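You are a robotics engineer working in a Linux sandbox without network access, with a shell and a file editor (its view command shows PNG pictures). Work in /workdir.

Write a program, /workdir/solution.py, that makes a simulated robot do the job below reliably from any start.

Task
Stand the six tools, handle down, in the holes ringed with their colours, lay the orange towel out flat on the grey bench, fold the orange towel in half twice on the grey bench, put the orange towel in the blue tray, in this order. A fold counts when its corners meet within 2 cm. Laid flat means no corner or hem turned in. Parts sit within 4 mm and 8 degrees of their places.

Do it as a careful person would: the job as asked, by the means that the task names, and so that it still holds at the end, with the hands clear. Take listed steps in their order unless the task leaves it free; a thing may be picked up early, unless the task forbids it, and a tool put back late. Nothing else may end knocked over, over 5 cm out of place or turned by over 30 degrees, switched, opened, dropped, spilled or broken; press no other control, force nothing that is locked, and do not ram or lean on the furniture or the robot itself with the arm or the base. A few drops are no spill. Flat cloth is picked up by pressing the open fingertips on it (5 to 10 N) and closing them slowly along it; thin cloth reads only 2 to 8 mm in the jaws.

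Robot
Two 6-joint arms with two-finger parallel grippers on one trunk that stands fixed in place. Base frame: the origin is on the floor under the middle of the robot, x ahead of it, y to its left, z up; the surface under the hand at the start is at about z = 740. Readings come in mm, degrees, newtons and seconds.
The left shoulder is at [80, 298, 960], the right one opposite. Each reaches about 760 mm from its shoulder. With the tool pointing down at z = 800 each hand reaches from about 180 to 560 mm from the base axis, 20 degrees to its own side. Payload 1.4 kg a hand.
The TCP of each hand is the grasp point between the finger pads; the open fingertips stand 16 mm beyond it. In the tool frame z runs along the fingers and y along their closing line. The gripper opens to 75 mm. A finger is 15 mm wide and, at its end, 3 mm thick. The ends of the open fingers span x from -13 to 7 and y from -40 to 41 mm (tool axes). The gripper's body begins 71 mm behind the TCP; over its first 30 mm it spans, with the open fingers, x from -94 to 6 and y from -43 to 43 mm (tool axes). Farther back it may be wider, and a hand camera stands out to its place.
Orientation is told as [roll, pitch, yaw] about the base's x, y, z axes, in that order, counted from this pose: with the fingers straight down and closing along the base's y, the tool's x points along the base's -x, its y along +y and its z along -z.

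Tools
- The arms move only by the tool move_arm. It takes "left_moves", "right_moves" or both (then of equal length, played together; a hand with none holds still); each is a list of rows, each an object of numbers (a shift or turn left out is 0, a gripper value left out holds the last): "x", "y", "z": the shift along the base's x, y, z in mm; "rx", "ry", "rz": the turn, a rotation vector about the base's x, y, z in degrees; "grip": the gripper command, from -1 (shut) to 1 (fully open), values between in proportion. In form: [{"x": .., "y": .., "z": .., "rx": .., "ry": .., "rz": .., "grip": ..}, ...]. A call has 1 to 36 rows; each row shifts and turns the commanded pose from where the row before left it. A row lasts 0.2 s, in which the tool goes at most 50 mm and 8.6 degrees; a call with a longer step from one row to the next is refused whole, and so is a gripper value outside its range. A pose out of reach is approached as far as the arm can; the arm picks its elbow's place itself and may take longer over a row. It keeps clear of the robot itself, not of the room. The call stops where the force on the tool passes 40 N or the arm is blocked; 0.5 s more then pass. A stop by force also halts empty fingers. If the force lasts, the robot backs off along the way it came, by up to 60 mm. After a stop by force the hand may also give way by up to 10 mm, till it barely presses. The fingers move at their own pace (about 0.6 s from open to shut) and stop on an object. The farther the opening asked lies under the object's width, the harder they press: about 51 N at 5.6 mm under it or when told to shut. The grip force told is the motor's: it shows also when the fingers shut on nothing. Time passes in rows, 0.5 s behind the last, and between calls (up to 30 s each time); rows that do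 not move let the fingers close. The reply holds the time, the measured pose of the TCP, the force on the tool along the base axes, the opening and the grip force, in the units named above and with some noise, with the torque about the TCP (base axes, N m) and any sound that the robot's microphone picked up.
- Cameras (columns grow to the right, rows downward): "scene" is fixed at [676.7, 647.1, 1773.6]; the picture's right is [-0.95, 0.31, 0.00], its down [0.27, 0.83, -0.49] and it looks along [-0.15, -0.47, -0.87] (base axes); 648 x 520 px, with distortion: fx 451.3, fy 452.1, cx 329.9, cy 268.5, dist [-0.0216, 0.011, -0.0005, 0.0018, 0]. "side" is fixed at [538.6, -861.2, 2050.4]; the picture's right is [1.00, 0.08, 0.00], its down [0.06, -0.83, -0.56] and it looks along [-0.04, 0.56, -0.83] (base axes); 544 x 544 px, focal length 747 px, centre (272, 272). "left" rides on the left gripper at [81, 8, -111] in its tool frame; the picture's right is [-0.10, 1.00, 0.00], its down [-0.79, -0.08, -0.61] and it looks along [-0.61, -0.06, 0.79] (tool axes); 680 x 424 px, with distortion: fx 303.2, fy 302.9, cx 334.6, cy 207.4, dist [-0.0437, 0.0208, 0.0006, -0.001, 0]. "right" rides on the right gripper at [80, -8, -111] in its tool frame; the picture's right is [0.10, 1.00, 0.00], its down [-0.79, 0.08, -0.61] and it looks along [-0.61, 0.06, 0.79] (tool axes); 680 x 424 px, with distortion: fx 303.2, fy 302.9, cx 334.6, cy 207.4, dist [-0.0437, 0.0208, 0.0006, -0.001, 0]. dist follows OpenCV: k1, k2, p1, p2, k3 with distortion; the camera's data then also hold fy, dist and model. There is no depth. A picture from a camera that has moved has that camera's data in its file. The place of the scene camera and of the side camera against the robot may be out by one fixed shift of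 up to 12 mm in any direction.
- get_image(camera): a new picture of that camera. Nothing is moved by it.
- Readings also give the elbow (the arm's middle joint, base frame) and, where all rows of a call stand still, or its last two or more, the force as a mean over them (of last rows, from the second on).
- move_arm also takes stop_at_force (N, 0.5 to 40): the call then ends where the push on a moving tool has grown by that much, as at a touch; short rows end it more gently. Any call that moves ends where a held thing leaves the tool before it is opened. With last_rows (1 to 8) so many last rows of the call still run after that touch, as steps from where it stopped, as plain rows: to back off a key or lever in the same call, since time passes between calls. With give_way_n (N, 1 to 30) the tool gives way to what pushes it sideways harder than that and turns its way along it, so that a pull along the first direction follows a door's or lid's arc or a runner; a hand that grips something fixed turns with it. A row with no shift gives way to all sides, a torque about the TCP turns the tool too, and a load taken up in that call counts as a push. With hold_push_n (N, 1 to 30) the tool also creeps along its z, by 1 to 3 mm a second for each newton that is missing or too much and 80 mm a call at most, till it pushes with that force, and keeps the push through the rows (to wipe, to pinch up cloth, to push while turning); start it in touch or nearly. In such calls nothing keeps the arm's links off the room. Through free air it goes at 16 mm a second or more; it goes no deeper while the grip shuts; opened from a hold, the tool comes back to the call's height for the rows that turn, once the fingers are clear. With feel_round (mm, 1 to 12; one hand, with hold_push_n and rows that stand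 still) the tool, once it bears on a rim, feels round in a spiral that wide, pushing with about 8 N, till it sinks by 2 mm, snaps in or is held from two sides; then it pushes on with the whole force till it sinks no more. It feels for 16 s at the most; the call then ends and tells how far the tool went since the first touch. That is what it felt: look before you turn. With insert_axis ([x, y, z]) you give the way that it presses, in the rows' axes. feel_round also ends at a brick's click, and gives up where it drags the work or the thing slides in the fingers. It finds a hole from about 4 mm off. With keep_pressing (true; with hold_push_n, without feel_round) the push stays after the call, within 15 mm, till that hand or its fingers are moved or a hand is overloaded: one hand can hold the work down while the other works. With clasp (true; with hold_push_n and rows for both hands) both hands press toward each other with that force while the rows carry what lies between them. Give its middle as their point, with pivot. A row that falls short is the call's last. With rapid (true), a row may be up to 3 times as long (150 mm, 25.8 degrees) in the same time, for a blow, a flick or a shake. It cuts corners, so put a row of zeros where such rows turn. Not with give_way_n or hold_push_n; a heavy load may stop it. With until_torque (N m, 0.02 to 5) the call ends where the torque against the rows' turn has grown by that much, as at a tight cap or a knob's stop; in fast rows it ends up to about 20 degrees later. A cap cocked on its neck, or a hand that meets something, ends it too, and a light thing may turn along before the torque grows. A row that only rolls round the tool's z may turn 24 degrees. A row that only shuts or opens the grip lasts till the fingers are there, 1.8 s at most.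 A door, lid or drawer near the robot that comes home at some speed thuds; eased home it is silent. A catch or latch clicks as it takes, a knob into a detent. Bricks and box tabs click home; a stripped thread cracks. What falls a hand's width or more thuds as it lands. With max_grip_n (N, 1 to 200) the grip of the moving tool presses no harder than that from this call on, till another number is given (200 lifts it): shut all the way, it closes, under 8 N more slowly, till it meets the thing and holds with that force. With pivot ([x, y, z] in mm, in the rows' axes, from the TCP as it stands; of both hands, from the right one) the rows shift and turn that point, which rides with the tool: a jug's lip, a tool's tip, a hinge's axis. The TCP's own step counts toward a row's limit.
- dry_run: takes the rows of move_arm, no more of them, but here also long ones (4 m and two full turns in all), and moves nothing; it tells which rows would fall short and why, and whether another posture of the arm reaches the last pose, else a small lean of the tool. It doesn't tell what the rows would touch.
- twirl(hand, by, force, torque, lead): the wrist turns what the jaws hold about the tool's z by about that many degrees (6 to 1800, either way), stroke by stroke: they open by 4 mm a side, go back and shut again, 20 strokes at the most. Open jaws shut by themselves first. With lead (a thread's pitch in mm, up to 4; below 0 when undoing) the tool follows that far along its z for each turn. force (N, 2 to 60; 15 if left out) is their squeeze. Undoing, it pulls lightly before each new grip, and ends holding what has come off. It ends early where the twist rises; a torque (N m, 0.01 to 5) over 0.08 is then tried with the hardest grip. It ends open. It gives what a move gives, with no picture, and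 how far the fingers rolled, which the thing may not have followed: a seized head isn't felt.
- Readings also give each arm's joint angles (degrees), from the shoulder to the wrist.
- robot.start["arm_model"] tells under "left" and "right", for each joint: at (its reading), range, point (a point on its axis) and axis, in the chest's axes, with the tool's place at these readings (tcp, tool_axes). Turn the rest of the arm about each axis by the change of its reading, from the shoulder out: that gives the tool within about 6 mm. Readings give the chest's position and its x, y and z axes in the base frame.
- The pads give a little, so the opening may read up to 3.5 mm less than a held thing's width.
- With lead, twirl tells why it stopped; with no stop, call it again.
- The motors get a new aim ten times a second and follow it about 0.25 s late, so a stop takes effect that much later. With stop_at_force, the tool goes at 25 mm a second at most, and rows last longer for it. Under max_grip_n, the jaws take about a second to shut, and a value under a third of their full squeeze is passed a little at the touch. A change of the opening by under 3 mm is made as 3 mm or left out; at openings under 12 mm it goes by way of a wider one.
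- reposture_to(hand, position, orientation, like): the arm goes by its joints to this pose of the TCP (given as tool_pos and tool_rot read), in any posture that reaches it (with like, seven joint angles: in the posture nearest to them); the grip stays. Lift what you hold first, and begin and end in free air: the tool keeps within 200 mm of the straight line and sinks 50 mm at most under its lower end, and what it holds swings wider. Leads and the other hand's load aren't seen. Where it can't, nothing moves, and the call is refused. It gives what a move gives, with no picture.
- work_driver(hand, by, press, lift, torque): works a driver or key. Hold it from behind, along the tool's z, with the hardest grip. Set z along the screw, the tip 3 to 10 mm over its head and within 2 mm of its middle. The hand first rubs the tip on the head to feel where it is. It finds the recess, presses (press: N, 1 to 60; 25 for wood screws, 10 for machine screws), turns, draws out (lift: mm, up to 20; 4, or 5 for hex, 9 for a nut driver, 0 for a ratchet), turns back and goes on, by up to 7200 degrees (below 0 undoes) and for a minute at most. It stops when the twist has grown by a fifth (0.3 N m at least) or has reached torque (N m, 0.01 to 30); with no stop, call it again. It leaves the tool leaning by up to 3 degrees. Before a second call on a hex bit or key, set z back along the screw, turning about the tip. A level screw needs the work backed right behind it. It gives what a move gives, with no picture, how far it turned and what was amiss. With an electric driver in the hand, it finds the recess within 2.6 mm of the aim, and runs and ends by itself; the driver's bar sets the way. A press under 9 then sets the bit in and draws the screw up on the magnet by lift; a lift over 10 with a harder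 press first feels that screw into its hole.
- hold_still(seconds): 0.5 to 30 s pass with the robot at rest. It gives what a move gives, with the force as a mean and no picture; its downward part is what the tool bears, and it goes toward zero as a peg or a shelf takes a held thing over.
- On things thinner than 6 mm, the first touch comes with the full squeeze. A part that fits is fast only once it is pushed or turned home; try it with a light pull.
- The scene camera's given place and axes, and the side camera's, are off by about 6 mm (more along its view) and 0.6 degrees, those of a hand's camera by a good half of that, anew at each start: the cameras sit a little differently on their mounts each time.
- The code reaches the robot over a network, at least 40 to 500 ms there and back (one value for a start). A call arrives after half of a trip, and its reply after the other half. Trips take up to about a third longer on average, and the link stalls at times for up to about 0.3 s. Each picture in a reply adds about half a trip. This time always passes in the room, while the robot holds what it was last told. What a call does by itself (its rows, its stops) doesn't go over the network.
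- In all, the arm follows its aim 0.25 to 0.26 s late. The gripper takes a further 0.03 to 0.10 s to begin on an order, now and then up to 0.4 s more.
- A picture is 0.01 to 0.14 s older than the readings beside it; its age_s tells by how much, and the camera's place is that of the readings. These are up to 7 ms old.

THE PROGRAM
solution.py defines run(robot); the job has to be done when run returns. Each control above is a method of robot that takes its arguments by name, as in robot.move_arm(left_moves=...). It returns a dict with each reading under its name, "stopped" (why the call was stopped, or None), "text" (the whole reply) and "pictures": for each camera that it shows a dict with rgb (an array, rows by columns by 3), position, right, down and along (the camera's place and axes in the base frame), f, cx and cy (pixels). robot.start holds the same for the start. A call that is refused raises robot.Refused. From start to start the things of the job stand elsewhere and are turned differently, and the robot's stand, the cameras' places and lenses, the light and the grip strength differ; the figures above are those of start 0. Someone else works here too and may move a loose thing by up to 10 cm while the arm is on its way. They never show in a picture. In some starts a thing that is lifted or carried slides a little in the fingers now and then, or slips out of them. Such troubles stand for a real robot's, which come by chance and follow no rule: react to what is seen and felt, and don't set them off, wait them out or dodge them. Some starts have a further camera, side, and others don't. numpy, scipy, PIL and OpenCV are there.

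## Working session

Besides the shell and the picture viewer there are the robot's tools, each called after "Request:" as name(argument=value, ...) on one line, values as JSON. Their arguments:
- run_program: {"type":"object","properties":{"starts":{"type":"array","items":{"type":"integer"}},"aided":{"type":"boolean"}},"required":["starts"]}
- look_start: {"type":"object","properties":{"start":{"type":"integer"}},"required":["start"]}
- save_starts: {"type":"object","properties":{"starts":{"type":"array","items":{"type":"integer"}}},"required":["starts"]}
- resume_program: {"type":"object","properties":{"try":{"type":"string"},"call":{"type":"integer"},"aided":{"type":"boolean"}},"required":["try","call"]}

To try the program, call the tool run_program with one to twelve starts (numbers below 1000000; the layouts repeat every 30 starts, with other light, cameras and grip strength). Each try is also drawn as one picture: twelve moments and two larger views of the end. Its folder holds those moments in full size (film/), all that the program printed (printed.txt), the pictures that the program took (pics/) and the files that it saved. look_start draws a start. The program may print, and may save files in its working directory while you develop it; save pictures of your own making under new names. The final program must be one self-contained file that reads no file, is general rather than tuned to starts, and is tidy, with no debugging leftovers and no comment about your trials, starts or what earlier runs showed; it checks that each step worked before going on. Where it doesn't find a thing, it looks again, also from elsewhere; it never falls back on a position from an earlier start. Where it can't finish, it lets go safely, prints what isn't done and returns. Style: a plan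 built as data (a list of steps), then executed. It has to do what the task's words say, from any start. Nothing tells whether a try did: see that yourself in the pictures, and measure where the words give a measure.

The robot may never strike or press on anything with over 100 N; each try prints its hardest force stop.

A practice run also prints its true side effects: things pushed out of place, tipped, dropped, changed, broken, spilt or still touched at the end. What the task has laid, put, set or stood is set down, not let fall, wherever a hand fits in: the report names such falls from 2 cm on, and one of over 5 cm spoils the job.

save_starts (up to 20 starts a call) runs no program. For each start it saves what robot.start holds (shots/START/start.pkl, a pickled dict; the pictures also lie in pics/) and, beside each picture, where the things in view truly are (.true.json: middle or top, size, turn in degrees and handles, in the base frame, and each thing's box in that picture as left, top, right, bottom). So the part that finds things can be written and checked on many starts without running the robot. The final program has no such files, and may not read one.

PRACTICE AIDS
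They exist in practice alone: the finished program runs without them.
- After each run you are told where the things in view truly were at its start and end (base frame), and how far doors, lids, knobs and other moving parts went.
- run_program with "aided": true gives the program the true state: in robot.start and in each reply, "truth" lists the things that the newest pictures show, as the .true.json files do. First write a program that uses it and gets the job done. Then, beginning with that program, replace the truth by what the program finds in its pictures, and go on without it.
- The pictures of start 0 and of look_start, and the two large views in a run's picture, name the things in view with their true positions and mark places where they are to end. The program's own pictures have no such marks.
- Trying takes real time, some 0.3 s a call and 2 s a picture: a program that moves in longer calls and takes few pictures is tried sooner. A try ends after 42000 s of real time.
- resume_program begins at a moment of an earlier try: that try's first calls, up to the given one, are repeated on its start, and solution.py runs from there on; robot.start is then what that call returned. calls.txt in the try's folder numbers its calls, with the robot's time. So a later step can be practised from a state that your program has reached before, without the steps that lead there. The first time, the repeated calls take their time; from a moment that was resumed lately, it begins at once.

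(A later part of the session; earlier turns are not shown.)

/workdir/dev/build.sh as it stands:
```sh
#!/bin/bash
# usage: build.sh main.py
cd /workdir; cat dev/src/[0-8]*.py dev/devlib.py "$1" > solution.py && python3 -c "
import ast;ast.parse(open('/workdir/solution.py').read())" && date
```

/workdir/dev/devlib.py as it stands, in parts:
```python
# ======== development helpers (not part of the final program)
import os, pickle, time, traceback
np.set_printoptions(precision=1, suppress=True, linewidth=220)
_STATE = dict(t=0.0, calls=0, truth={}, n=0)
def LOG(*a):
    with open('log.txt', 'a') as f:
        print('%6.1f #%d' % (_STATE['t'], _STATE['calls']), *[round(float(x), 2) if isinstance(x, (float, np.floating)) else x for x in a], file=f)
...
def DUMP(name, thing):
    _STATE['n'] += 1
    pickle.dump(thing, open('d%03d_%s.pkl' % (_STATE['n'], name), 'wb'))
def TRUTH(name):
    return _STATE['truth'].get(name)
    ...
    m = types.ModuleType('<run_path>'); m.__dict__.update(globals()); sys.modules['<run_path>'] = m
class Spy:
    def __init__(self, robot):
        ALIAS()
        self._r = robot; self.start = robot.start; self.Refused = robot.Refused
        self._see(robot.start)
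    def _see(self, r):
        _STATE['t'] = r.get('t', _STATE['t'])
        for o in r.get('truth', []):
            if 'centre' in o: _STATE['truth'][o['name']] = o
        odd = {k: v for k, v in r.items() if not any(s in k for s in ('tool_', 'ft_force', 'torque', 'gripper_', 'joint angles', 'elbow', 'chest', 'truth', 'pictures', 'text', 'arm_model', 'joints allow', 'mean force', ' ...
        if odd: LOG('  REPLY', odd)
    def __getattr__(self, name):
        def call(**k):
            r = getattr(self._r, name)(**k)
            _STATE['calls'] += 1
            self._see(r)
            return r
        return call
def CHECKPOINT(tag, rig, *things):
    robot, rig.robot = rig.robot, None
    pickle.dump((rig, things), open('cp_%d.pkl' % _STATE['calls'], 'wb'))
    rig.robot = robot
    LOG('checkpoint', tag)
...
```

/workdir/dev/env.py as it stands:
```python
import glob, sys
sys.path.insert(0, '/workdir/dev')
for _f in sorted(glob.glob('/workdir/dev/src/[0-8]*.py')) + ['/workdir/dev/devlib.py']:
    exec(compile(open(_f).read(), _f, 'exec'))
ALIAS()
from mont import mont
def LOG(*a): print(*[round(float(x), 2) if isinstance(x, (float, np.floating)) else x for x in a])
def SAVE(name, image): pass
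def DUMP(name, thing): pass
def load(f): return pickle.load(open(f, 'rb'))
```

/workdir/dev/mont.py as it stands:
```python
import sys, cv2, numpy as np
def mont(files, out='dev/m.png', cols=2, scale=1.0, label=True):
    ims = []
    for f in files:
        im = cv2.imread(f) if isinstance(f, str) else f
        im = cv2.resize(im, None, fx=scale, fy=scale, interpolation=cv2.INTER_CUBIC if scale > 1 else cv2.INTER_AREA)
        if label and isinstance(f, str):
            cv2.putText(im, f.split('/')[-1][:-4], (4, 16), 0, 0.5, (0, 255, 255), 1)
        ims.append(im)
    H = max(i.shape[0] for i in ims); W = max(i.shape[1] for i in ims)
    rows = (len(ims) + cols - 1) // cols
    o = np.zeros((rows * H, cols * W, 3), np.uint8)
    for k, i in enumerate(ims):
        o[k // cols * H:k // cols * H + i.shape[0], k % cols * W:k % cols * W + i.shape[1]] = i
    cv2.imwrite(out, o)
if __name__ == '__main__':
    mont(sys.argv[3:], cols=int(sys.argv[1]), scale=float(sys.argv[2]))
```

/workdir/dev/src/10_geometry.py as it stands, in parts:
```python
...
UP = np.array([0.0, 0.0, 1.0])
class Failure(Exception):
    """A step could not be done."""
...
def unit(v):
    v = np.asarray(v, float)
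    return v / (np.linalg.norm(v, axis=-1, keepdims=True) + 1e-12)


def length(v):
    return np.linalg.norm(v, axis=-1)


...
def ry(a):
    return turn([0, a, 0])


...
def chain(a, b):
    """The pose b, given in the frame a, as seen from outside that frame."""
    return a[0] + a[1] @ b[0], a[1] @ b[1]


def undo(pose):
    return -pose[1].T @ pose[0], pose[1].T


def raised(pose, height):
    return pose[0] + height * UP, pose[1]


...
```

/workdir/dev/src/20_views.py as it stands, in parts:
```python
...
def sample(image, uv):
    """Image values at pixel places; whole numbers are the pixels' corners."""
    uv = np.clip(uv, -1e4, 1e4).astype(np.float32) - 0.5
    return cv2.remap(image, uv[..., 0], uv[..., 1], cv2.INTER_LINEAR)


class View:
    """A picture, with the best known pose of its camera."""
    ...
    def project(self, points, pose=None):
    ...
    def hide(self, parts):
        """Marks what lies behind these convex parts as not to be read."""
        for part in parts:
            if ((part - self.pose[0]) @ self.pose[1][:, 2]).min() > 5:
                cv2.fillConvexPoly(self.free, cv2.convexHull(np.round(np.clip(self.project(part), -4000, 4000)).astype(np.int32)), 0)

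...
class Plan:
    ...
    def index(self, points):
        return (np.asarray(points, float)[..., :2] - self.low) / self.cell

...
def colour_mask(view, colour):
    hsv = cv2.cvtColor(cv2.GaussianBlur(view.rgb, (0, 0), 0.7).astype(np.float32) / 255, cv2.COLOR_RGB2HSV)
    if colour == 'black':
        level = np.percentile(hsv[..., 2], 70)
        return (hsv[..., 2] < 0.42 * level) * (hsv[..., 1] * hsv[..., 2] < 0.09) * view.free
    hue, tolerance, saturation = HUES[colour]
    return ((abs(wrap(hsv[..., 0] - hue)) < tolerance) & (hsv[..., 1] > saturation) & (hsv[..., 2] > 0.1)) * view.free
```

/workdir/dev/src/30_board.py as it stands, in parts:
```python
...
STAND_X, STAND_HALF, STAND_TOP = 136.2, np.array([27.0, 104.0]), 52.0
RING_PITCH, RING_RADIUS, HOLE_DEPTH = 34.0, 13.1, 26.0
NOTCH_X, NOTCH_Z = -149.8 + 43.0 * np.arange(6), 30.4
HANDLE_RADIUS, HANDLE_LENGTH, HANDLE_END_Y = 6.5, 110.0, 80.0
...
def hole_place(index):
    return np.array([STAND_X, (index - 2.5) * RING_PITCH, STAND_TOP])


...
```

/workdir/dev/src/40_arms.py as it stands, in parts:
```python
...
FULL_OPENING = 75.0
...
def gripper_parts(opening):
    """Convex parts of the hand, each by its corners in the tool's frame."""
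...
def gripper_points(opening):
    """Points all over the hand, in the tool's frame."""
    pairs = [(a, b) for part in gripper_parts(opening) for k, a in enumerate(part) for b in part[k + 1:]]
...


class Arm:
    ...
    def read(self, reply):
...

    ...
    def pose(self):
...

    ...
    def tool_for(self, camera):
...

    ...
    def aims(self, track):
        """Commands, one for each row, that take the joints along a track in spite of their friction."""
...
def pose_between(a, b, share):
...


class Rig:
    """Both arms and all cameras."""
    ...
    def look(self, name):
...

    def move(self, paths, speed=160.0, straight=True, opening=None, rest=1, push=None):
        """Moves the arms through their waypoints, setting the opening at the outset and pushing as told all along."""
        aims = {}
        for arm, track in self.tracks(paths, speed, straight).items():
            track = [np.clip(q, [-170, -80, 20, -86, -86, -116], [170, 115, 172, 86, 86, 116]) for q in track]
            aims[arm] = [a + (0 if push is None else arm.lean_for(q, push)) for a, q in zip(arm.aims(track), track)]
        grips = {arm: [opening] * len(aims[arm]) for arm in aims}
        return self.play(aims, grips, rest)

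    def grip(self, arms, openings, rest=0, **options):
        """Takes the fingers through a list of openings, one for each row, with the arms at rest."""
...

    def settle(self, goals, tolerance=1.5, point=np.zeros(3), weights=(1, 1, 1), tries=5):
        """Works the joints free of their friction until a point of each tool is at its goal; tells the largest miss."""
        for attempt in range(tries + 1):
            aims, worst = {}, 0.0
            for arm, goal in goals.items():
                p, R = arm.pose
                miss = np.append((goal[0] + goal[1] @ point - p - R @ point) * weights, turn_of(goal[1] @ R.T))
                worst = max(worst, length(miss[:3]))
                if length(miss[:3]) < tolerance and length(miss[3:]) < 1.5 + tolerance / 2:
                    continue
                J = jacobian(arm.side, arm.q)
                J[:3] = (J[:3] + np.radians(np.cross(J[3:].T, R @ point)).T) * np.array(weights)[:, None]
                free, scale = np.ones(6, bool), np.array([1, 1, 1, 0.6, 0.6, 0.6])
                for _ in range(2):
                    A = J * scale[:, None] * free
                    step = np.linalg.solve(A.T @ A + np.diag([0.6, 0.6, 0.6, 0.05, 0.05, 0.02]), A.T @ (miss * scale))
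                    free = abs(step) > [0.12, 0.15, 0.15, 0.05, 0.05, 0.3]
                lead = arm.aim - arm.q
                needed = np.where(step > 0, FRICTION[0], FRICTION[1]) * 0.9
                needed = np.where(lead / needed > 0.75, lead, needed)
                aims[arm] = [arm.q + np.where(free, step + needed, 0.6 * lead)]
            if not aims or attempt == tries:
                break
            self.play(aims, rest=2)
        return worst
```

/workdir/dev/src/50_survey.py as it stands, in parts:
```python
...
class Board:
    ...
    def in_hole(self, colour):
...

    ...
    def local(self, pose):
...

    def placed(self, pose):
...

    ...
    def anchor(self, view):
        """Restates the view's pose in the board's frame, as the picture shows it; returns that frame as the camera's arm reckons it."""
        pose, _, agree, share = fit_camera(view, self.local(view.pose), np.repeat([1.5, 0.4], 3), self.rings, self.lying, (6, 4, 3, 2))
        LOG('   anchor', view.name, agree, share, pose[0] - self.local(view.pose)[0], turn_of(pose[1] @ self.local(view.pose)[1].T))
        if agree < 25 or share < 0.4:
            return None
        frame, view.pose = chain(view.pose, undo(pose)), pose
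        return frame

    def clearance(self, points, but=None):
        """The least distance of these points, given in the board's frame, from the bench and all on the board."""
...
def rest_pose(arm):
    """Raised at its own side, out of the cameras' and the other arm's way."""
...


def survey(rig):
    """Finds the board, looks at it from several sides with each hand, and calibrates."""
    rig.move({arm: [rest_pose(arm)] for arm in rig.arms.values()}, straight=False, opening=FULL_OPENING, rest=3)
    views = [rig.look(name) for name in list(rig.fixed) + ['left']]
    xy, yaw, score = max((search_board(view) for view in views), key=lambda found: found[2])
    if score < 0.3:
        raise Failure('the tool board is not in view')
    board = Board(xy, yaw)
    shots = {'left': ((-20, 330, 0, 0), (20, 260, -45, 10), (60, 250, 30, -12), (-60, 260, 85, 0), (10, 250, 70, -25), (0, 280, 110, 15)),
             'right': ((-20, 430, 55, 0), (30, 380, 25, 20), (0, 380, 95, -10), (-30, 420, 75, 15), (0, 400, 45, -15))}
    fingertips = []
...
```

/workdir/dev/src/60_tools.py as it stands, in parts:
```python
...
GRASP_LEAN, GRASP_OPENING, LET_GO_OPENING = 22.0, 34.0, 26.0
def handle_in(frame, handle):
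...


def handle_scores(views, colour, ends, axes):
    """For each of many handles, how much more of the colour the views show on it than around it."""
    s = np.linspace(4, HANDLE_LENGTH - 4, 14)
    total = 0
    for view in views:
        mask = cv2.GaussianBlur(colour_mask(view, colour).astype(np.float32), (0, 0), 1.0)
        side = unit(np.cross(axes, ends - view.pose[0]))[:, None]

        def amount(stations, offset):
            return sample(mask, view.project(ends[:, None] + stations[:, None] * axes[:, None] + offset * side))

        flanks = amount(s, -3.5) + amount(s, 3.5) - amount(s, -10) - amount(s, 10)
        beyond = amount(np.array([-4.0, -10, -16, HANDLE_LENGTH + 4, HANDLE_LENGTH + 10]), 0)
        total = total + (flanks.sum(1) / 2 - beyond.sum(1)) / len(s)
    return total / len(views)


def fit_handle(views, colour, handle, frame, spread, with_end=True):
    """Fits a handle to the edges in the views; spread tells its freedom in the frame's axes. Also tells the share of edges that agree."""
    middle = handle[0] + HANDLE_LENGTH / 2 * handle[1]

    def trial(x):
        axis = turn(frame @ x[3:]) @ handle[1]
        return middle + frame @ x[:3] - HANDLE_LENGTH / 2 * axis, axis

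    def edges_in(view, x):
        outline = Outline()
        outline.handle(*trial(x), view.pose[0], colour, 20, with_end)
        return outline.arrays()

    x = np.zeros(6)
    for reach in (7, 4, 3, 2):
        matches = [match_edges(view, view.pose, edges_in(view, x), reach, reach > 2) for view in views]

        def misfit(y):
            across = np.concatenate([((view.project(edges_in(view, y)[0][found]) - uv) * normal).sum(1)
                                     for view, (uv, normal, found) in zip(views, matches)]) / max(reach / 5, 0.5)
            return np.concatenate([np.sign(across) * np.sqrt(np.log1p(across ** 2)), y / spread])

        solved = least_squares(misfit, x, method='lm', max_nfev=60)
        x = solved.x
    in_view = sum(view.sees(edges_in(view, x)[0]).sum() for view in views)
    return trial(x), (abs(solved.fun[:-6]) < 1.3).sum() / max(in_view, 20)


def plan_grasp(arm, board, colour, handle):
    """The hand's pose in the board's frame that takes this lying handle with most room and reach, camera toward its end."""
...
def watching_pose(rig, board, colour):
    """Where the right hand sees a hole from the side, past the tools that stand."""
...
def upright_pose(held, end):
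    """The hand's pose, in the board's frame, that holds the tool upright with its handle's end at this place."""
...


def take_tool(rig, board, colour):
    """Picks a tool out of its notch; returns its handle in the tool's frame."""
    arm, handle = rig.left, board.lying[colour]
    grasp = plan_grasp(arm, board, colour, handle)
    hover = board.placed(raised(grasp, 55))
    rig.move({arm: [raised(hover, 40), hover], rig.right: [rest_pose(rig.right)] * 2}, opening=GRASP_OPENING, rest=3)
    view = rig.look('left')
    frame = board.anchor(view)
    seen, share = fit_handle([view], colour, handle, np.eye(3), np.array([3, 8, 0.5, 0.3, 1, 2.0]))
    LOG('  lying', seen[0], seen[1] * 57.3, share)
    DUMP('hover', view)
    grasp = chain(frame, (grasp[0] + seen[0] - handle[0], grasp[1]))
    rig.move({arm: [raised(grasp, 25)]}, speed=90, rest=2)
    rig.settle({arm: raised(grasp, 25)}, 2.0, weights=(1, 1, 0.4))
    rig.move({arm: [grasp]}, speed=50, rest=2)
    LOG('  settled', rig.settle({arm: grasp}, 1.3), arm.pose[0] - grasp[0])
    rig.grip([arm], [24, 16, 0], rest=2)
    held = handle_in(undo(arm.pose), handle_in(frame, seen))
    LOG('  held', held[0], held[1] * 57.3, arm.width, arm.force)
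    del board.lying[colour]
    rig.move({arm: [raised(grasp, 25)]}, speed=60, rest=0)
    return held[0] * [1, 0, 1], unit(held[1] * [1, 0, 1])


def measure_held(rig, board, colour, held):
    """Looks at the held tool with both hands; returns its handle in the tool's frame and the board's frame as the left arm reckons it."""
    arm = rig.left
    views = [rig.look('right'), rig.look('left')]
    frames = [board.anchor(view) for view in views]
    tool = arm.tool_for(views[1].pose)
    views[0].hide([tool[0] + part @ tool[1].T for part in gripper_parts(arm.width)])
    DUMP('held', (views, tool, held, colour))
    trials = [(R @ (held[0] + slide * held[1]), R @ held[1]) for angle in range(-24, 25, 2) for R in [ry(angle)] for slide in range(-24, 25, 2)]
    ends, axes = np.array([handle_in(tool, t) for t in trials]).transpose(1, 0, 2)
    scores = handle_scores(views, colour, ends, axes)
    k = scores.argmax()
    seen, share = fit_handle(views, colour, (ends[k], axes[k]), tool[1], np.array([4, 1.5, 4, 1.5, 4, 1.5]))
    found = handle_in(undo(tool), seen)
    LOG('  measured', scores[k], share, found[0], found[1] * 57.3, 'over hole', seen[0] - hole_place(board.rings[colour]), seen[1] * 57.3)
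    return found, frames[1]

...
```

View /workdir/dev/m.png

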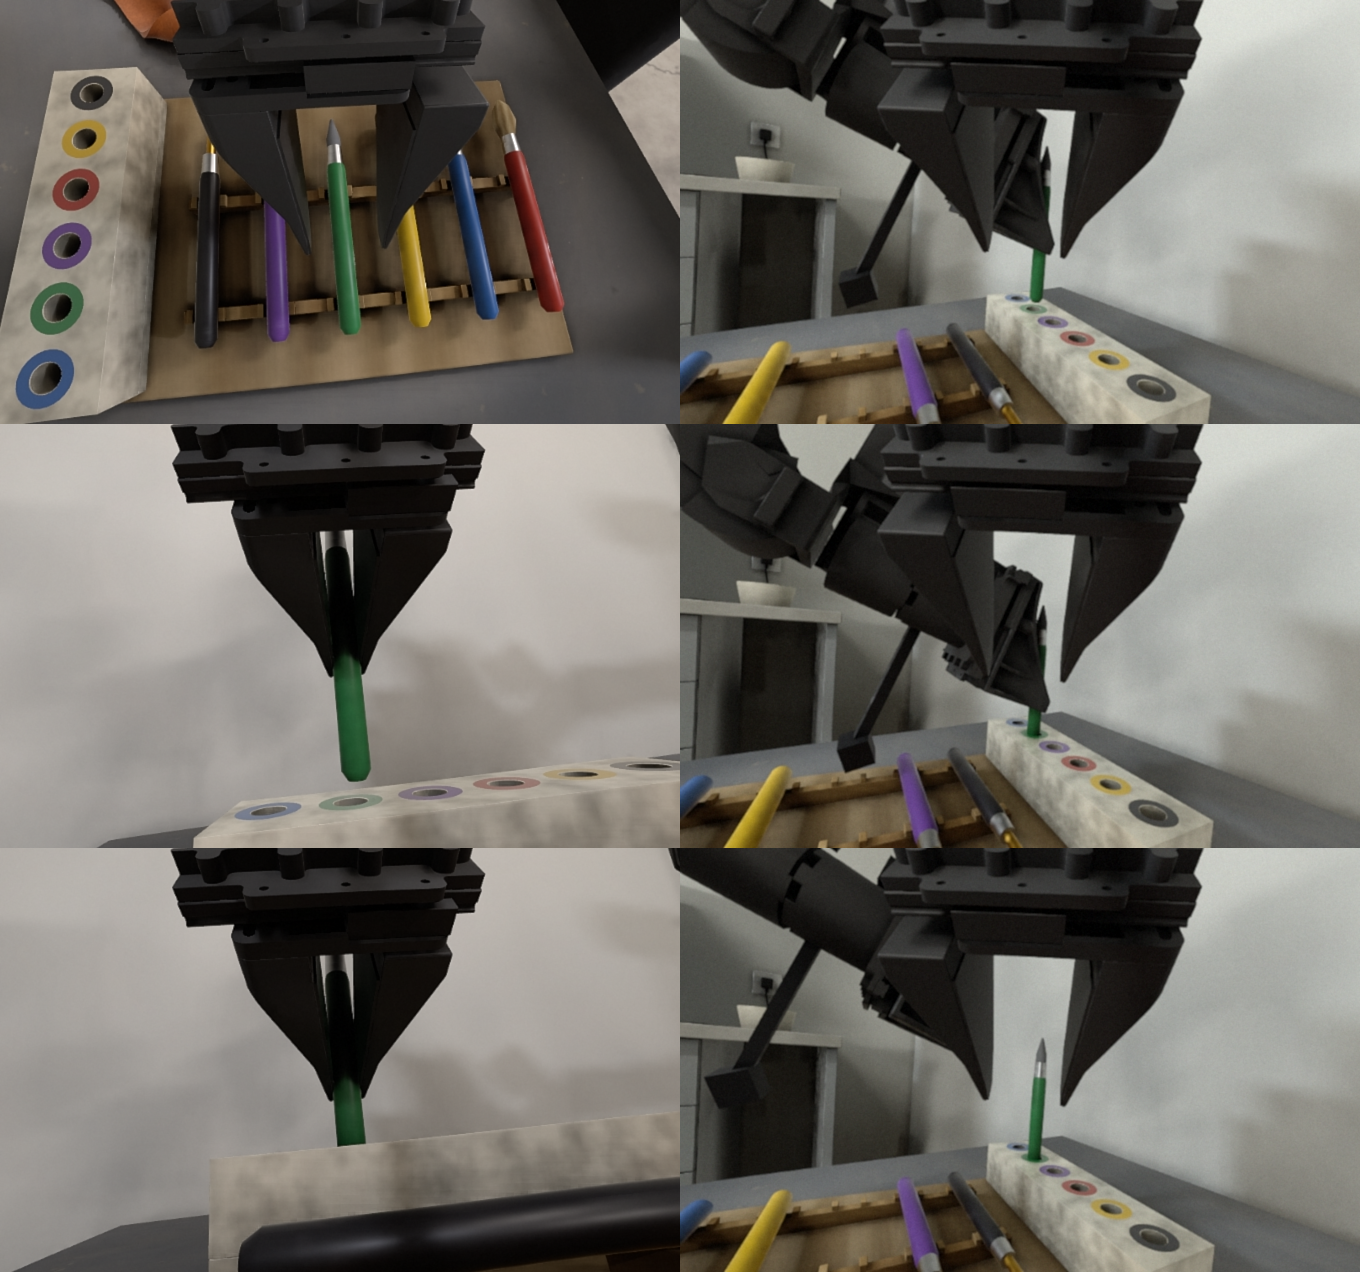

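```bash
cd /workdir && cat > dev/ed.py <<'E'
def sub(f,a,b,n=1):
    f='/workdir/dev/src/'+f if '/' not in f else f
    s=open(f).read(); assert a in s,(f,a); open(f,'w').write(s.replace(a,b) if n==0 else s.replace(a,b,n))
def cut(f,a,b,new):
    "replace from the start of a up to (not including) b; b=None: to the end"
    f='/workdir/dev/src/'+f if '/' not in f else f
    s=open(f).read(); i=s.index(a); j=len(s) if b is None else s.index(b,i+1); open(f,'w').write(s[:i]+new+s[j:])
E
python3 - <<'E'
import sys; sys.path.insert(0,'/workdir/dev')
from ed import *
sub('30_board.py','34.0, 13.1, 26.0','34.0, 13.1, 32.0')
sub('50_survey.py','np.repeat([1.5, 0.4], 3), self.rings, self.lying, (6, 4, 3, 2))','np.repeat([3.0, 0.5], 3), self.rings, self.lying, (16, 10, 6, 4, 3, 2))')
sub('50_survey.py','opening=FULL_OPENING, rest=3)','openings=dict.fromkeys(rig.arms.values(), FULL_OPENING), rest=3)')
sub('40_arms.py','straight=True, opening=None, rest=1, push=None):','straight=True, openings=None, rest=1, push=None):')
sub('40_arms.py','setting the opening at','setting the openings at')
sub('40_arms.py','grips = {arm: [opening] * len(aims[arm]) for arm in aims}','grips = {arm: [opening] * len(aims[arm]) for arm, opening in (openings or {}).items()}')
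sub('40_arms.py','weights=(1, 1, 1), tries=5):','weights=(1, 1, 1), tries=5, swing=True):')
sub('40_arms.py','free, scale = np.ones(6, bool), np.array([1, 1, 1, 0.6, 0.6, 0.6])','free, scale = np.array([swing] + [True] * 5), np.array([1, 1, 1, 0.6, 0.6, 0.6])')
cut('60_tools.py','def take_tool',None,'''def take_tool(rig, board, colour):
    """Picks up a lying tool; returns its handle in the tool's frame."""
    arm, handle = rig.left, board.lying[colour]
    grasp = plan_grasp(arm, board, colour, handle)
    hover = board.placed(raised(grasp, 55))
    rig.move({arm: [raised(hover, 40), hover], rig.right: [rest_pose(rig.right)] * 2}, openings={arm: GRASP_OPENING}, rest=3)
    view = rig.look('left')
    frame = board.anchor(view)
    if frame is None:
        raise Failure('the board has moved')
    seen, share = fit_handle([view], colour, handle, np.eye(3), np.array([3, 8, 0.5, 0.3, 1, 2.0]))
    score = handle_scores([view], colour, seen[0][None], seen[1][None])[0]
    LOG('  lying', seen[0], seen[1] * 57.3, share, score)
    if share < 0.6:
        raise Failure('the tool has moved')
    grasp = chain(frame, (grasp[0] + seen[0] - handle[0], grasp[1]))
    rig.move({arm: [raised(grasp, 25)]}, speed=90, rest=2)
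    rig.settle({arm: raised(grasp, 25)}, 2.0, weights=(1, 1, 0.4))
    rig.move({arm: [grasp]}, speed=50, rest=2)
    LOG('  settled', rig.settle({arm: grasp}, 1.3), arm.pose[0] - grasp[0])
    rig.grip([arm], [24, 16, 0], rest=2)
    held = handle_in(undo(arm.pose), handle_in(frame, seen))
    LOG('  held', held[0], held[1] * 57.3, arm.width, arm.force)
    del board.lying[colour]
    rig.move({arm: [raised(grasp, 25)]}, speed=60, rest=0)
    check_hold(arm)
    return held[0] * [1, 0, 1], unit(held[1] * [1, 0, 1])


def check_hold(arm):
    if not 7 < arm.width < 16:
        raise Failure('the tool is not in the fingers')


def measure_held(rig, board, colour, held):
    """Looks at the held tool with both hands; returns its handle in the tool's frame and the board's frame as the left arm reckons it."""
    arm = rig.left
    check_hold(arm)
    views = [rig.look('right'), rig.look('left')]
    DUMP('held', ([copy.deepcopy(v) for v in views], board, held, colour, arm))
    frames = [board.anchor(view) for view in views]
    if None in frames:
        raise Failure('the stand is not where it was')
    tool = arm.tool_for(views[1].pose)
    views[0].hide([tool[0] + part @ tool[1].T for part in gripper_parts(arm.width)])
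    trials = [(R @ (held[0] + slide * held[1]), R @ held[1]) for angle in range(-24, 25, 2) for R in [ry(angle)] for slide in range(-24, 25, 2)]
    ends, axes = np.array([handle_in(tool, t) for t in trials]).transpose(1, 0, 2)
    scores = handle_scores(views, colour, ends, axes)
    k = scores.argmax()
    seen, share = fit_handle(views, colour, (ends[k], axes[k]), tool[1], np.array([4, 1.5, 4, 1.5, 4, 1.5]))
    found = handle_in(undo(tool), seen)
    LOG('  measured', scores[k], share, found[0], found[1] * 57.3, 'over hole', seen[0] - hole_place(board.rings[colour]), seen[1] * 57.3, arm.way)
    return found, frames[1]


def aim_at_hole(rig, board, colour, held):
    """Looks and corrects until the handle's end is just over its hole."""
    arm, hole = rig.left, hole_place(board.rings[colour])
    for _ in range(7):
        held, frame = measure_held(rig, board, colour, held)
        end, axis = handle_in(undo(frame), handle_in(arm.pose, held))
        miss = length((end - hole)[:2])
        if miss < 1.4 and end[2] - hole[2] < 10 and length(axis[:2]) < 0.04:
            break
        goal = chain(frame, upright_pose(held, hole + 6 * UP))
        fine = miss < 5 and end[2] - hole[2] < 12 and length(axis[:2]) < 0.04
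        if not fine:
            rig.move({arm: [raised(goal, max(end[2] - hole[2] - 14, 0)), goal]}, speed=50, rest=2)
        rig.settle({arm: goal}, 0.7 if fine else 1.0, held[0], (1, 1, 0.4), swing=not fine)
    return held, frame


def lower_into_hole(rig, board, colour, held, frame):
    """Lowers the handle to the bottom of the hole, as far as the hand has room; tells whether it went in."""
    arm, hole = rig.left, hole_place(board.rings[colour])
    above = arm.pose

    def depth():
        return hole[2] - handle_in(undo(frame), handle_in(arm.pose, held))[0][2]

    first = depth()
    p, R = chain(undo(frame), above)
    points = p + gripper_points(LET_GO_OPENING) @ R.T
    deepest = next((d for d in np.arange(HOLE_DEPTH - 1, 18, -1) if board.clearance(points - (d - first) * UP) > 2.5), 18)
    for goal in (8, 17, deepest):
        rig.move({arm: [raised(above, first - goal)]}, speed=25, rest=2)
        LOG('  down', goal, handle_in(undo(frame), handle_in(arm.pose, held))[0] - hole, arm.force)
        if goal > 8 and depth() < 7:
            rig.move({arm: [above]}, speed=40, rest=2)
            return False
    return True


def stand_tool(rig, board, colour):
    arm = rig.left
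    held = take_tool(rig, board, colour)
    hole = hole_place(board.rings[colour])
    watch = watching_pose(rig, board, colour)
    rig.move({arm: [raised(arm.pose, 60), board.placed(upright_pose(held, hole + [-65, 0, 50])), board.placed(upright_pose(held, hole + 32 * UP))],
              rig.right: [rig.right.pose, pose_between(rig.right.pose, watch, 0.6), watch]}, speed=120, rest=3)
    for _ in range(3):
        held, frame = aim_at_hole(rig, board, colour, held)
        if lower_into_hole(rig, board, colour, held, frame):
            break
    else:
        raise Failure('the tool does not go into its hole')
    rig.grip([arm], [17, LET_GO_OPENING], rest=2)
    p, R = arm.pose
    back = -frame[1][:, 0]
    rig.move({arm: [(p + 35 * back + 16 * UP, R), (p + 70 * back + 70 * UP, R)]}, speed=70, rest=1)
    board.standing.add(colour)
    view = rig.look('right')
    board.anchor(view)
    end, axis = board.in_hole(colour)
    LOG('  STANDS', handle_scores([view], colour, end[None], axis[None]), [(o['centre'], o['tilt'], o['foot_top_z']) for n, o in _STATE['truth'].items() if n.startswith(colour + ' ') and 'tray' not in n])
''')
sub('/workdir/dev/devlib.py','import os, pickle','import copy, os, pickle')
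sub('/workdir/dev/devlib.py','class Spy:','''def _slim(self):
    d = dict(self.__dict__); d.pop('lab', None); d['free'] = d['free'].astype(np.uint8); return d
def _fat(self, d):
    self.__dict__.update(d); self.free = self.free.astype(np.float32); self.lab = cv2.cvtColor(self.rgb.astype(np.float32) / 255, cv2.COLOR_RGB2Lab)
View.__getstate__, View.__setstate__ = _slim, _fat
class Spy:''')
E
cat > dev/t2.py <<'E'

def run(robot):
    robot = Spy(robot)
    rig = Rig(robot)
    board = survey(rig)
    LOG(board.rings, board.notches, TRUTH('tool board'))
    CHECKPOINT('surveyed', rig, board)
    for colour in ('green', 'purple', 'yellow', 'black', 'blue', 'red'):
        LOG(colour)
        try:
            stand_tool(rig, board, colour)
        except Failure as e:
            LOG('FAILED', colour, e)
            CHECKPOINT('failed', rig, board)
            return
    rig.move({a: [raised(a.pose, 60), rest_pose(a)] for a in (rig.left, rig.right)}, openings={rig.left: 75}, rest=3)
    CHECKPOINT('tools', rig, board)
E
dev/build.sh dev/t2.py; df -h /workdir | tail -1
```

```text
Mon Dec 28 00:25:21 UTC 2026
/dev/vda        252G  1.9G   80G   3% /
```

Request:
run_program(starts=[0,1,2,3,4,9], aided=true)

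```text
start 0: the program ran to its end; ended at 139 s after 64 calls; force stops 0; side effects: ct purple is still touched; picture: runs/008_start0/film.png
truly, at the start (base frame, mm): tool stand middle [621.0, 271.0, 772.0], turned -84.0 degrees; red mop brush middle [337.0, 241.0, 770.0], turned 6.0 degrees; blue ball stylus middle [379.0, 248.0, 770.0], turned 6.0 degrees; yellow sponge stick middle [422.0, 252.0, 770.0], turned 6.0 degrees; green rubber shaper middle [465.0, 260.0, 770.0], turned 6.0 degrees; purple liner brush middle [508.0, 261.0, 770.0], turned 6.0 degrees; black hole punch middle [550.0, 266.0, 770.0], turned 6.0 degrees; orange towel middle [507.0, 21.0, 763.0], its own corners [[436.0, 70.0, 743.0], [503.0, -39.0, 745.0], [629.0, -75.0, 748.0], [480.0, 72.0, 772.0]], 28% lying open; grey bench top [530.0, 15.0, 740.0], turned -90.0 degrees; blue tray top [510.0, -268.0, 744.0], turned -87.0 degrees; tool board middle [486.0, 256.0, 754.0], turned -84.0 degrees; blue tray middle [510.0, -268.0, 755.0], turned -87.0 degrees
truly, at the end (base frame, mm): tool stand middle [620.0, 271.0, 772.0], turned -84.0 degrees; red mop brush middle [336.0, 241.0, 770.0], turned 6.0 degrees; blue ball stylus middle [379.0, 248.0, 770.0], turned 6.0 degrees; yellow sponge stick middle [422.0, 252.0, 770.0], turned 6.0 degrees; green rubber shaper middle [615.0, 322.0, 834.0], turned 21.0 degrees; purple liner brush middle [620.0, 285.0, 905.0], turned 21.0 degrees; black hole punch middle [550.0, 266.0, 770.0], turned 6.0 degrees; orange towel middle [507.0, 21.0, 763.0], its own corners [[436.0, 70.0, 743.0], [503.0, -39.0, 745.0], [629.0, -75.0, 748.0], [480.0, 72.0, 772.0]], 28% lying open; grey bench top [530.0, 15.0, 740.0], turned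 -90.0 degrees; blue tray top [510.0, -268.0, 744.0], turned -87.0 degrees; tool board middle [485.0, 256.0, 754.0], turned -84.0 degrees; blue tray middle [510.0, -268.0, 755.0], turned -87.0 degrees

start 1: the program ran to its end; ended at 160 s after 90 calls; force stops 0; side effects: ct yellow is still touched; picture: runs/008_start1/film.png
truly, at the start (base frame, mm): tool stand middle [625.0, 211.0, 772.0], turned -99.0 degrees; red mop brush middle [343.0, 256.0, 770.0], turned -9.0 degrees; blue ball stylus middle [386.0, 251.0, 770.0], turned -9.0 degrees; yellow sponge stick middle [428.0, 244.0, 770.0], turned -9.0 degrees; green rubber shaper middle [471.0, 241.0, 770.0], turned -9.0 degrees; purple liner brush middle [513.0, 231.0, 770.0], turned -9.0 degrees; black hole punch middle [556.0, 224.0, 770.0], turned -9.0 degrees; orange towel middle [509.0, -27.0, 762.0], its own corners [[435.0, 19.0, 743.0], [503.0, -89.0, 745.0], [628.0, -125.0, 747.0], [494.0, 34.0, 764.0]], 30% lying open; grey bench top [530.0, -35.0, 740.0], turned -90.0 degrees; blue tray top [501.0, -352.0, 744.0], turned -89.0 degrees; tool board middle [491.0, 231.0, 754.0], turned -99.0 degrees
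truly, at the end (base frame, mm): tool stand middle [625.0, 211.0, 772.0], turned -99.0 degrees; red mop brush middle [343.0, 256.0, 770.0], turned -9.0 degrees; blue ball stylus middle [386.0, 251.0, 770.0], turned -9.0 degrees; yellow sponge stick middle [618.0, 158.0, 902.0], turned 5.0 degrees; green rubber shaper middle [632.0, 262.0, 833.0], turned 6.0 degrees; purple liner brush middle [627.0, 228.0, 837.0], turned 6.0 degrees; black hole punch middle [556.0, 224.0, 770.0], turned -9.0 degrees; orange towel middle [509.0, -27.0, 762.0], its own corners [[435.0, 19.0, 743.0], [503.0, -89.0, 745.0], [628.0, -125.0, 747.0], [494.0, 34.0, 764.0]], 30% lying open; grey bench top [530.0, -35.0, 740.0], turned -90.0 degrees; blue tray top [501.0, -352.0, 744.0], turned -89.0 degrees; tool board middle [490.0, 231.0, 754.0], turned -99.0 degrees; blue tray middle [501.0, -352.0, 755.0], turned -89.0 degrees

start 2: the program ran to its end; ended at 232 s after 148 calls; force stops 0; side effects: ct black is still touched; picture: runs/008_start2/film.png
truly, at the start (base frame, mm): tool stand middle [532.0, 247.0, 772.0], turned -93.0 degrees; red mop brush middle [247.0, 266.0, 770.0], turned -3.0 degrees; blue ball stylus middle [290.0, 266.0, 770.0], turned -3.0 degrees; yellow sponge stick middle [333.0, 262.0, 770.0], turned -3.0 degrees; green rubber shaper middle [376.0, 263.0, 770.0], turned -3.0 degrees; purple liner brush middle [419.0, 257.0, 770.0], turned -3.0 degrees; black hole punch middle [462.0, 254.0, 770.0], turned -3.0 degrees; orange towel middle [509.0, -77.0, 762.0], its own corners [[435.0, -31.0, 743.0], [503.0, -139.0, 745.0], [628.0, -175.0, 747.0], [494.0, -16.0, 764.0]], 30% lying open; grey bench top [530.0, -85.0, 740.0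], turned -90.0 degrees; blue tray top [507.0, -406.0, 744.0], turned -92.0 degrees; tool board middle [396.0, 255.0, 754.0], turned -93.0 degrees
truly, at the end (base frame, mm): tool stand middle [531.0, 247.0, 772.0], turned -93.0 degrees; red mop brush middle [246.0, 266.0, 770.0], turned -3.0 degrees; blue ball stylus middle [289.0, 266.0, 770.0], turned -3.0 degrees; yellow sponge stick middle [528.0, 197.0, 837.0], turned 10.0 degrees; green rubber shaper middle [533.0, 298.0, 833.0], turned 11.0 degrees; purple liner brush middle [531.0, 265.0, 837.0], turned 11.0 degrees; black hole punch middle [525.0, 160.0, 895.0], turned 11.0 degrees; orange towel middle [509.0, -77.0, 762.0], its own corners [[435.0, -31.0, 743.0], [503.0, -139.0, 745.0], [628.0, -175.0, 747.0], [494.0, -16.0, 764.0]], 30% lying open; grey bench top [530.0, -85.0, 740.0], turned -90.0 degrees; blue tray top [507.0, -406.0, 744.0], turned -92.0 degrees; tool board middle [395.0, 255.0, 754.0], turned -93.0 degrees

start 3: the program ran to its end; ended at 114 s after 60 calls; force stops 0; side effects: ct green is still touched; picture: runs/008_start3/film.png
truly, at the start (base frame, mm): tool stand middle [526.0, 233.0, 772.0], turned -98.0 degrees; red mop brush middle [244.0, 274.0, 770.0], turned -8.0 degrees; blue ball stylus middle [287.0, 270.0, 770.0], turned -8.0 degrees; yellow sponge stick middle [329.0, 263.0, 770.0], turned -8.0 degrees; green rubber shaper middle [372.0, 261.0, 770.0], turned -8.0 degrees; purple liner brush middle [414.0, 251.0, 770.0], turned -8.0 degrees; black hole punch middle [457.0, 245.0, 770.0], turned -8.0 degrees; orange towel middle [459.0, -77.0, 762.0], its own corners [[385.0, -31.0, 743.0], [453.0, -139.0, 745.0], [578.0, -175.0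, 747.0], [444.0, -16.0, 764.0]], 30% lying open; grey bench top [480.0, -85.0, 740.0], turned -90.0 degrees; blue tray top [564.0, -375.0, 744.0], turned -92.0 degrees; tool board middle [392.0, 251.0, 754.0], turned -98.0 degrees
truly, at the end (base frame, mm): tool stand middle [526.0, 233.0, 772.0], turned -98.0 degrees; red mop brush middle [244.0, 274.0, 770.0], turned -8.0 degrees; blue ball stylus middle [287.0, 270.0, 770.0], turned -8.0 degrees; yellow sponge stick middle [329.0, 263.0, 770.0], turned -8.0 degrees; green rubber shaper middle [533.0, 285.0, 919.0], turned 6.0 degrees; purple liner brush middle [414.0, 251.0, 770.0], turned -8.0 degrees; black hole punch middle [457.0, 245.0, 770.0], turned -8.0 degrees; orange towel middle [459.0, -77.0, 762.0], its own corners [[385.0, -31.0, 743.0], [453.0, -139.0, 745.0], [578.0, -175.0, 747.0], [444.0, -16.0, 764.0]], 30% lying open; grey bench top [480.0, -85.0, 740.0], turned -90.0 degrees; blue tray top [564.0, -375.0, 744.0], turned -92.0 degrees; tool board middle [392.0, 251.0, 754.0], turned -98.0 degrees

start 4: the program ran to its end; ended at 170 s after 83 calls; force stops 0; side effects: ct yellow is still touched; picture: runs/008_start4/film.png
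truly, at the start (base frame, mm): tool stand middle [616.0, 345.0, 772.0], turned -87.0 degrees; red mop brush middle [330.0, 334.0, 770.0], turned 3.0 degrees; blue ball stylus middle [373.0, 338.0, 770.0], turned 3.0 degrees; yellow sponge stick middle [416.0, 339.0, 770.0], turned 3.0 degrees; green rubber shaper middle [459.0, 345.0, 770.0], turned 3.0 degrees; purple liner brush middle [502.0, 343.0, 770.0], turned 3.0 degrees; black hole punch middle [545.0, 344.0, 770.0], turned 3.0 degrees; orange towel middle [509.0, 23.0, 762.0], its own corners [[435.0, 69.0, 743.0], [503.0, -39.0, 745.0], [628.0, -75.0, 747.0], [494.0, 84.0, 764.0]], 30% lying open; grey bench top [530.0, 15.0, 740.0], turned -90.0 degrees; blue tray top [431.0, -328.0, 744.0], turned -86.0 degrees; blue tray middle [431.0, -328.0, 755.0], turned -86.0 degrees; tool board middle [480.0, 339.0, 754.0], turned -87.0 degrees
truly, at the end (base frame, mm): tool stand middle [615.0, 345.0, 772.0], turned -87.0 degrees; red mop brush middle [330.0, 334.0, 770.0], turned 3.0 degrees; blue ball stylus middle [373.0, 338.0, 770.0], turned 3.0 degrees; yellow sponge stick middle [618.0, 292.0, 901.0], turned 17.0 degrees; green rubber shaper middle [612.0, 396.0, 833.0], turned 17.0 degrees; purple liner brush middle [615.0, 362.0, 837.0], turned 26.0 degrees; black hole punch middle [545.0, 344.0, 770.0], turned 3.0 degrees; orange towel middle [509.0, 23.0, 762.0], its own corners [[435.0, 69.0, 743.0], [503.0, -39.0, 745.0], [628.0, -75.0, 747.0], [494.0, 84.0, 764.0]], 30% lying open; grey bench top [530.0, 15.0, 740.0], turned -90.0 degrees; blue tray top [431.0, -328.0, 744.0], turned -86.0 degrees; tool board middle [479.0, 339.0, 754.0], turned -87.0 degrees

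start 9: the program ran to its end; ended at 120 s after 64 calls; force stops 0; side effects: ct purple is still touched; picture: runs/008_start9/film.png
truly, at the start (base frame, mm): tool stand middle [630.0, 307.0, 772.0], turned -70.0 degrees; red mop brush middle [361.0, 211.0, 770.0], turned 20.0 degrees; blue ball stylus middle [401.0, 228.0, 770.0], turned 20.0 degrees; yellow sponge stick middle [442.0, 241.0, 770.0], turned 20.0 degrees; green rubber shaper middle [481.0, 260.0, 770.0], turned 20.0 degrees; purple liner brush middle [522.0, 271.0, 770.0], turned 20.0 degrees; black hole punch middle [563.0, 285.0, 770.0], turned 20.0 degrees; orange towel middle [509.0, -27.0, 762.0], its own corners [[435.0, 19.0, 743.0], [503.0, -89.0, 745.0], [628.0, -125.0, 747.0], [494.0, 34.0, 764.0]], 30% lying open; grey bench top [530.0, -35.0, 740.0], turned -90.0 degrees; blue tray top [441.0, -336.0, 744.0], turned -79.0 degrees; tool board middle [502.0, 260.0, 754.0], turned -70.0 degrees; blue tray middle [441.0, -336.0, 755.0], turned -79.0 degrees
truly, at the end (base frame, mm): tool stand middle [631.0, 307.0, 772.0], turned -70.0 degrees; red mop brush middle [361.0, 211.0, 770.0], turned 20.0 degrees; blue ball stylus middle [401.0, 228.0, 770.0], turned 20.0 degrees; yellow sponge stick middle [442.0, 241.0, 770.0], turned 20.0 degrees; green rubber shaper middle [614.0, 355.0, 833.0], turned 35.0 degrees; purple liner brush middle [628.0, 318.0, 900.0], turned 27.0 degrees; black hole punch middle [563.0, 285.0, 770.0], turned 20.0 degrees; orange towel middle [509.0, -27.0, 762.0], its own corners [[435.0, 19.0, 743.0], [503.0, -89.0, 745.0], [628.0, -125.0, 747.0], [494.0, 34.0, 764.0]], 30% lying open; grey bench top [530.0, -35.0, 740.0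], turned -90.0 degrees; blue tray top [441.0, -336.0, 744.0], turned -79.0 degrees; tool board middle [502.0, 260.0, 754.0], turned -70.0 degrees; long ware board middle [605.0, -35.0, 498.0], turned -90.0 degrees; blue tray middle [441.0, -336.0, 755.0], turned -79.0 degrees
```

```bash
cd /workdir && for s in 0 1 2 3 4 9; do echo "== $s"; grep -E "anchor left|measured|FAILED|STANDS" runs/008_start$s/log.txt | cut -c12-200 | tail -$([ $s = 3 ] && echo 16 || echo 5); done
```

```text
== 0
  measured 0.42 0.77 [55.2 -0.1 25.1] [-53.    0.1 -21.8] over hole [-0.8  0.7 -3.1] [ 1.2 -0.2 57.3] [ 0.5  0.6 -1.   0.6 -1.  -0.3]
  STANDS [0.6] [([614.0, 322.0, 834.0], 1, [760.0, 907.0])]
   anchor left 188 0.81 [ 0.6 -0.5 -0.2] [ 0.2 -0.2 -0.1]
   anchor left 12 0.86 [-0.   0.8  0.6] [-0.2 -0.5  0.1]
FAILED purple the stand is not where it was
== 1
  measured 0.45 0.76 [49.9  1.2 24.1] [-52.8  -0.8 -22.2] over hole [-0.3 -0.1  6.2] [-0.9 -0.8 57.3] [-1.  -0.8 -0.3  1.  -1.  -0.5]
  STANDS [0.7] [([626.0, 227.0, 837.0], 1, [760.0, 914.0])]
   anchor left 123 0.79 [ 0.7  2.  -0.1] [ 0.1 -0.3  0. ]
   anchor left 10 0.91 [1.3 1.7 1.4] [ 0.  -0.2  0.1]
FAILED yellow the stand is not where it was
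== 2
   measured 0.41 0.92 [49.9 -0.5 22.4] [-53.3   0.8 -21.1] over hole [-1.  -0.7  5.3] [ 0.1  0.5 57.3] [-0.2 -1.   1.  -0.6 -0.8 -0.6]
   STANDS [0.7] [([527.0, 194.0, 837.0], 2, [760.0, 915.0])]
    anchor left 138 0.69 [1.5 4.6 0.3] [ 0.  -0.1  0.2]
    anchor left 3 1.0 [-0.2 -2.1  0.4] [-0.1 -0.  -0.2]
 FAILED black the stand is not where it was
== 3
   anchor left 189 0.78 [-0.2  1.6 -0.6] [ 0.1 -0.1  0.1]
   anchor left 30 0.94 [1.2 3.5 0. ] [ 0.2 -0.6 -0. ]
  measured 0.39 0.5 [66.8 -0.2 29.7] [-53.3   0.2 -21.1] over hole [ 2.3  3.6 14.9] [-0.  -0.2 57.3] [ 1.  -0.  -0.  -0.8  1.  -1. ]
   anchor left 82 0.98 [1.8 1.2 0.1] [ 0.2 -0.3 -0.3]
  measured 0.39 0.6 [57.4 -0.2 26.5] [-53.1   0.2 -21.5] over hole [ 0.7 -3.6 14. ] [ 0.1  0.2 57.3] [-0.8 -0.1  0.4  0.3 -0.3 -0.5]
   anchor left 98 0.98 [1.5 1.8 0.3] [ 0.3 -0.3 -0.2]
  measured 0.39 0.41 [75.7  0.3 29.3] [-54.5  -0.3 -17.8] over hole [ -4.5   1.8 -13.8] [ 3.7 -0.7 57.2] [ 0.8  0.1  0.1 -0.6 -0.1  0.7]
   anchor left 30 0.94 [0.8 2.2 0.4] [ 0.4 -0.5 -0. ]
  measured 0.39 0.48 [94.6  0.2 41.1] [-53.5  -0.4 -20.6] over hole [  4.4   0.5 -16.4] [-2.9  0.2 57.2] [ 1.  -0.   0.2  0.4  1.  -0.5]
   anchor left 0 0.0 [0. 0. 0.] [0. 0. 0.]
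FAILED green the stand is not where it was
== 4
  measured 0.38 0.48 [90.3  0.5 34.6] [-54.4  -0.6 -18. ] over hole [ -1.   -0.4 -15.5] [ 0.3  0.  57.3] [ 0.5 -1.   1.  -0.3 -0.3 -1. ]
  STANDS [0.6] [([615.0, 361.0, 837.0], 1, [760.0, 914.0])]
   anchor left 134 0.88 [1.5 1.7 0.7] [ 0.1 -0.1 -0.1]
   anchor left 14 0.93 [0.2 1.4 0.8] [-0.2 -0.4  0.1]
FAILED yellow the stand is not where it was
== 9
  measured 0.39 0.56 [72.1  0.1 28.3] [-54.3  -0.2 -18.3] over hole [ -0.9   0.5 -17.4] [ 1.2 -0.5 57.3] [ 0.5  1.  -0.   0.1 -0.7  0.8]
  STANDS [0.6] [([614.0, 356.0, 834.0], 0, [760.0, 907.0])]
   anchor left 186 0.79 [-1.2  0.9 -0.9] [-0.3 -0.   0.2]
   anchor left 50 0.82 [ 1.5 -1.4  0.2] [-0.5 -0.1  0.2]
FAILED purple the stand is not where it was
```

```bash
cd /workdir && python3 - <<'E'
import sys; sys.path.insert(0,'/workdir/dev')
from ed import *
cut('60_tools.py','def handle_scores','def fit_handle','''def handle_scores(views, colour, ends, axes, first=2.0):
    """For each of many handles, how well the views show its colour on it, from first on, and none around it: 1 at best."""
    s = np.arange(first, HANDLE_LENGTH - 1, 3.0)
    total = count = 0
    for view in views:
        mask = cv2.GaussianBlur(colour_mask(view, colour).astype(np.float32), (0, 0), 0.8)
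        side = unit(np.cross(axes, ends - view.pose[0]))[:, None]

        def amount(image, stations, offsets):
            return sum(sample(image, view.project(ends[:, None] + stations[:, None] * axes[:, None] + o * side)).sum(1) for o in offsets) / len(offsets)

        shown = amount(view.free, s, (-3.5, 0, 3.5))
        beyond = np.array([-3.0, -6, -9, HANDLE_LENGTH + 4, HANDLE_LENGTH + 8])[0 if first < 5 else 3:]
        total = total + 1.5 * amount(mask, s, (-3.5, 0, 3.5)) - 0.5 * shown - amount(mask, s, (-10, 10)) - amount(mask, beyond, (0,))
        count = count + shown
    return total / max(count.max(), 8)


''')
cut('60_tools.py','def measure_held','def aim_at_hole','''def measure_held(rig, board, colour, held):
    """Looks at the held tool with both hands; returns its handle in the tool's frame and the board's frame as the left arm reckons it."""
    arm = rig.left
    check_hold(arm)
    views = [rig.look('right'), rig.look('left')]
    DUMP('held', ([copy.deepcopy(v) for v in views], board, held, colour, arm))
    return locate_held(views, board, colour, held, arm)


def locate_held(views, board, colour, held, arm):
    frames = [board.anchor(view) for view in views]
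    if frames[0] is None:
        raise Failure('the stand is not where it was')
    tool = arm.tool_for(views[1].pose)
    parts = [tool[0] + part @ tool[1].T for part in gripper_parts(arm.width + 2)]
    views[0].hide(parts)
    views[1].hide([np.vstack(parts[3:6] + parts[8:11])])
    trials = [(R @ (held[0] + slide * held[1]), R @ held[1]) for angle in range(-24, 25, 2) for R in [ry(angle)] for slide in range(-24, 25, 2)]
    ends, axes = np.array([handle_in(tool, t) for t in trials]).transpose(1, 0, 2)
    scores = handle_scores(views, colour, ends, axes)
    k = scores.argmax()
    seen, share = fit_handle(views, colour, (ends[k], axes[k]), tool[1], np.array([4, 1.5, 4, 1.5, 4, 1.5]))
    found = handle_in(undo(tool), seen)
    LOG('  measured', scores[k], share, found[0], found[1] * 57.3, 'over hole', seen[0] - hole_place(board.rings[colour]), seen[1] * 57.3, arm.way, frames[1] is None)
    return found, frames[1]


''')
sub('50_survey.py','''        if agree < 25 or share < 0.4:
            return None
''','''        if agree < 25 or share < 0.4:
            view.pose = self.local(view.pose)
            return None
''')
E
cat > dev/b4.py <<'E'
exec(open('dev/env.py').read())
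_L=LOG
def LOG(*a):
    if 'anchor' not in a[0]: _L(*a[:5],*a[6:7],a[-1])
for s in sys.argv[1:]:
    last=None
    for f in sorted(glob.glob(f'runs/{s}/*held.pkl')):
        views,board,held,colour,arm=load(f)
        if colour!=last: nominal=held; print(s,colour,held[0])
        last=colour
        if colour=='green' and s[-1] not in '3': continue
        locate_held(views,board,colour,nominal,arm)
E
python3 dev/b4.py 008_start{2,3,4}
```

```text
008_start2 green [50.8 -0.  25.4]
008_start2 purple [50.9 -0.  23.4]
  measured 0.59 0.95 [50.5 -0.3 22.2] [-53.    0.2 -21.7] [ 1.1  0.1 31.1] False
  measured 0.6 0.95 [50.4 -0.2 22.4] [-53.    0.1 -21.8] [-1.1 -1.5  5. ] False
  measured 0.59 0.97 [50.4 -0.3 22.3] [-53.1   0.1 -21.7] [0.1 0.4 7. ] False
008_start2 yellow [50.1 -0.  24.6]
  measured 0.6 0.95 [49.6 -0.4 23.4] [-53.    0.2 -21.7] [ 0.9 -1.9 32.7] False
  measured 0.59 0.87 [49.9 -0.3 22.6] [-53.1   0.1 -21.5] [-0.8 -0.4  5.3] False
008_start2 black [60.1 -0.  31.8]
  measured 0.73 0.98 [62.3 -0.5 34.8] [-52.9   0.  -22. ] [ 1.2  0.4 25.6] True
008_start3 green [50.8 -0.  24.9]
  measured 0.54 0.74 [50.3 -0.1 23.4] [-52.9   0.2 -21.9] [ 2.5  3.6 32.5] False
  measured 0.55 0.79 [50.2 -0.1 23.9] [-52.8   0.2 -22.2] [ 1.  -3.6 21.6] False
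  measured 0.55 0.79 [50.2 -0.1 23.8] [-52.8   0.2 -22.2] [-0.2  1.2 11.9] False
  measured 0.57 0.85 [50.  -0.3 24.7] [-52.9   0.3 -21.9] [ 2.8  0.5 31.1] False
  measured 0.53 0.62 [50.3 -0.1 23.8] [-53.2   0.1 -21.3] [ 0.7 -1.8 52.2] True
008_start4 green [50.4 -0.  25.9]
008_start4 purple [51.4 -0.  25. ]
  measured 0.53 0.75 [52.5 -0.1 22.8] [-53.6   0.  -20.2] [ 0.8  2.8 31.3] False
  measured 0.54 0.78 [52.1 -0.2 24.1] [-53.4  -0.  -20.9] [ 1.2 -0.7 24.1] False
008_start4 yellow [50.4 -0.  25.2]
  measured 0.64 0.93 [51.3 -0.4 26.6] [-52.9   0.1 -22.1] [-0.5 -2.3 30.9] True
```

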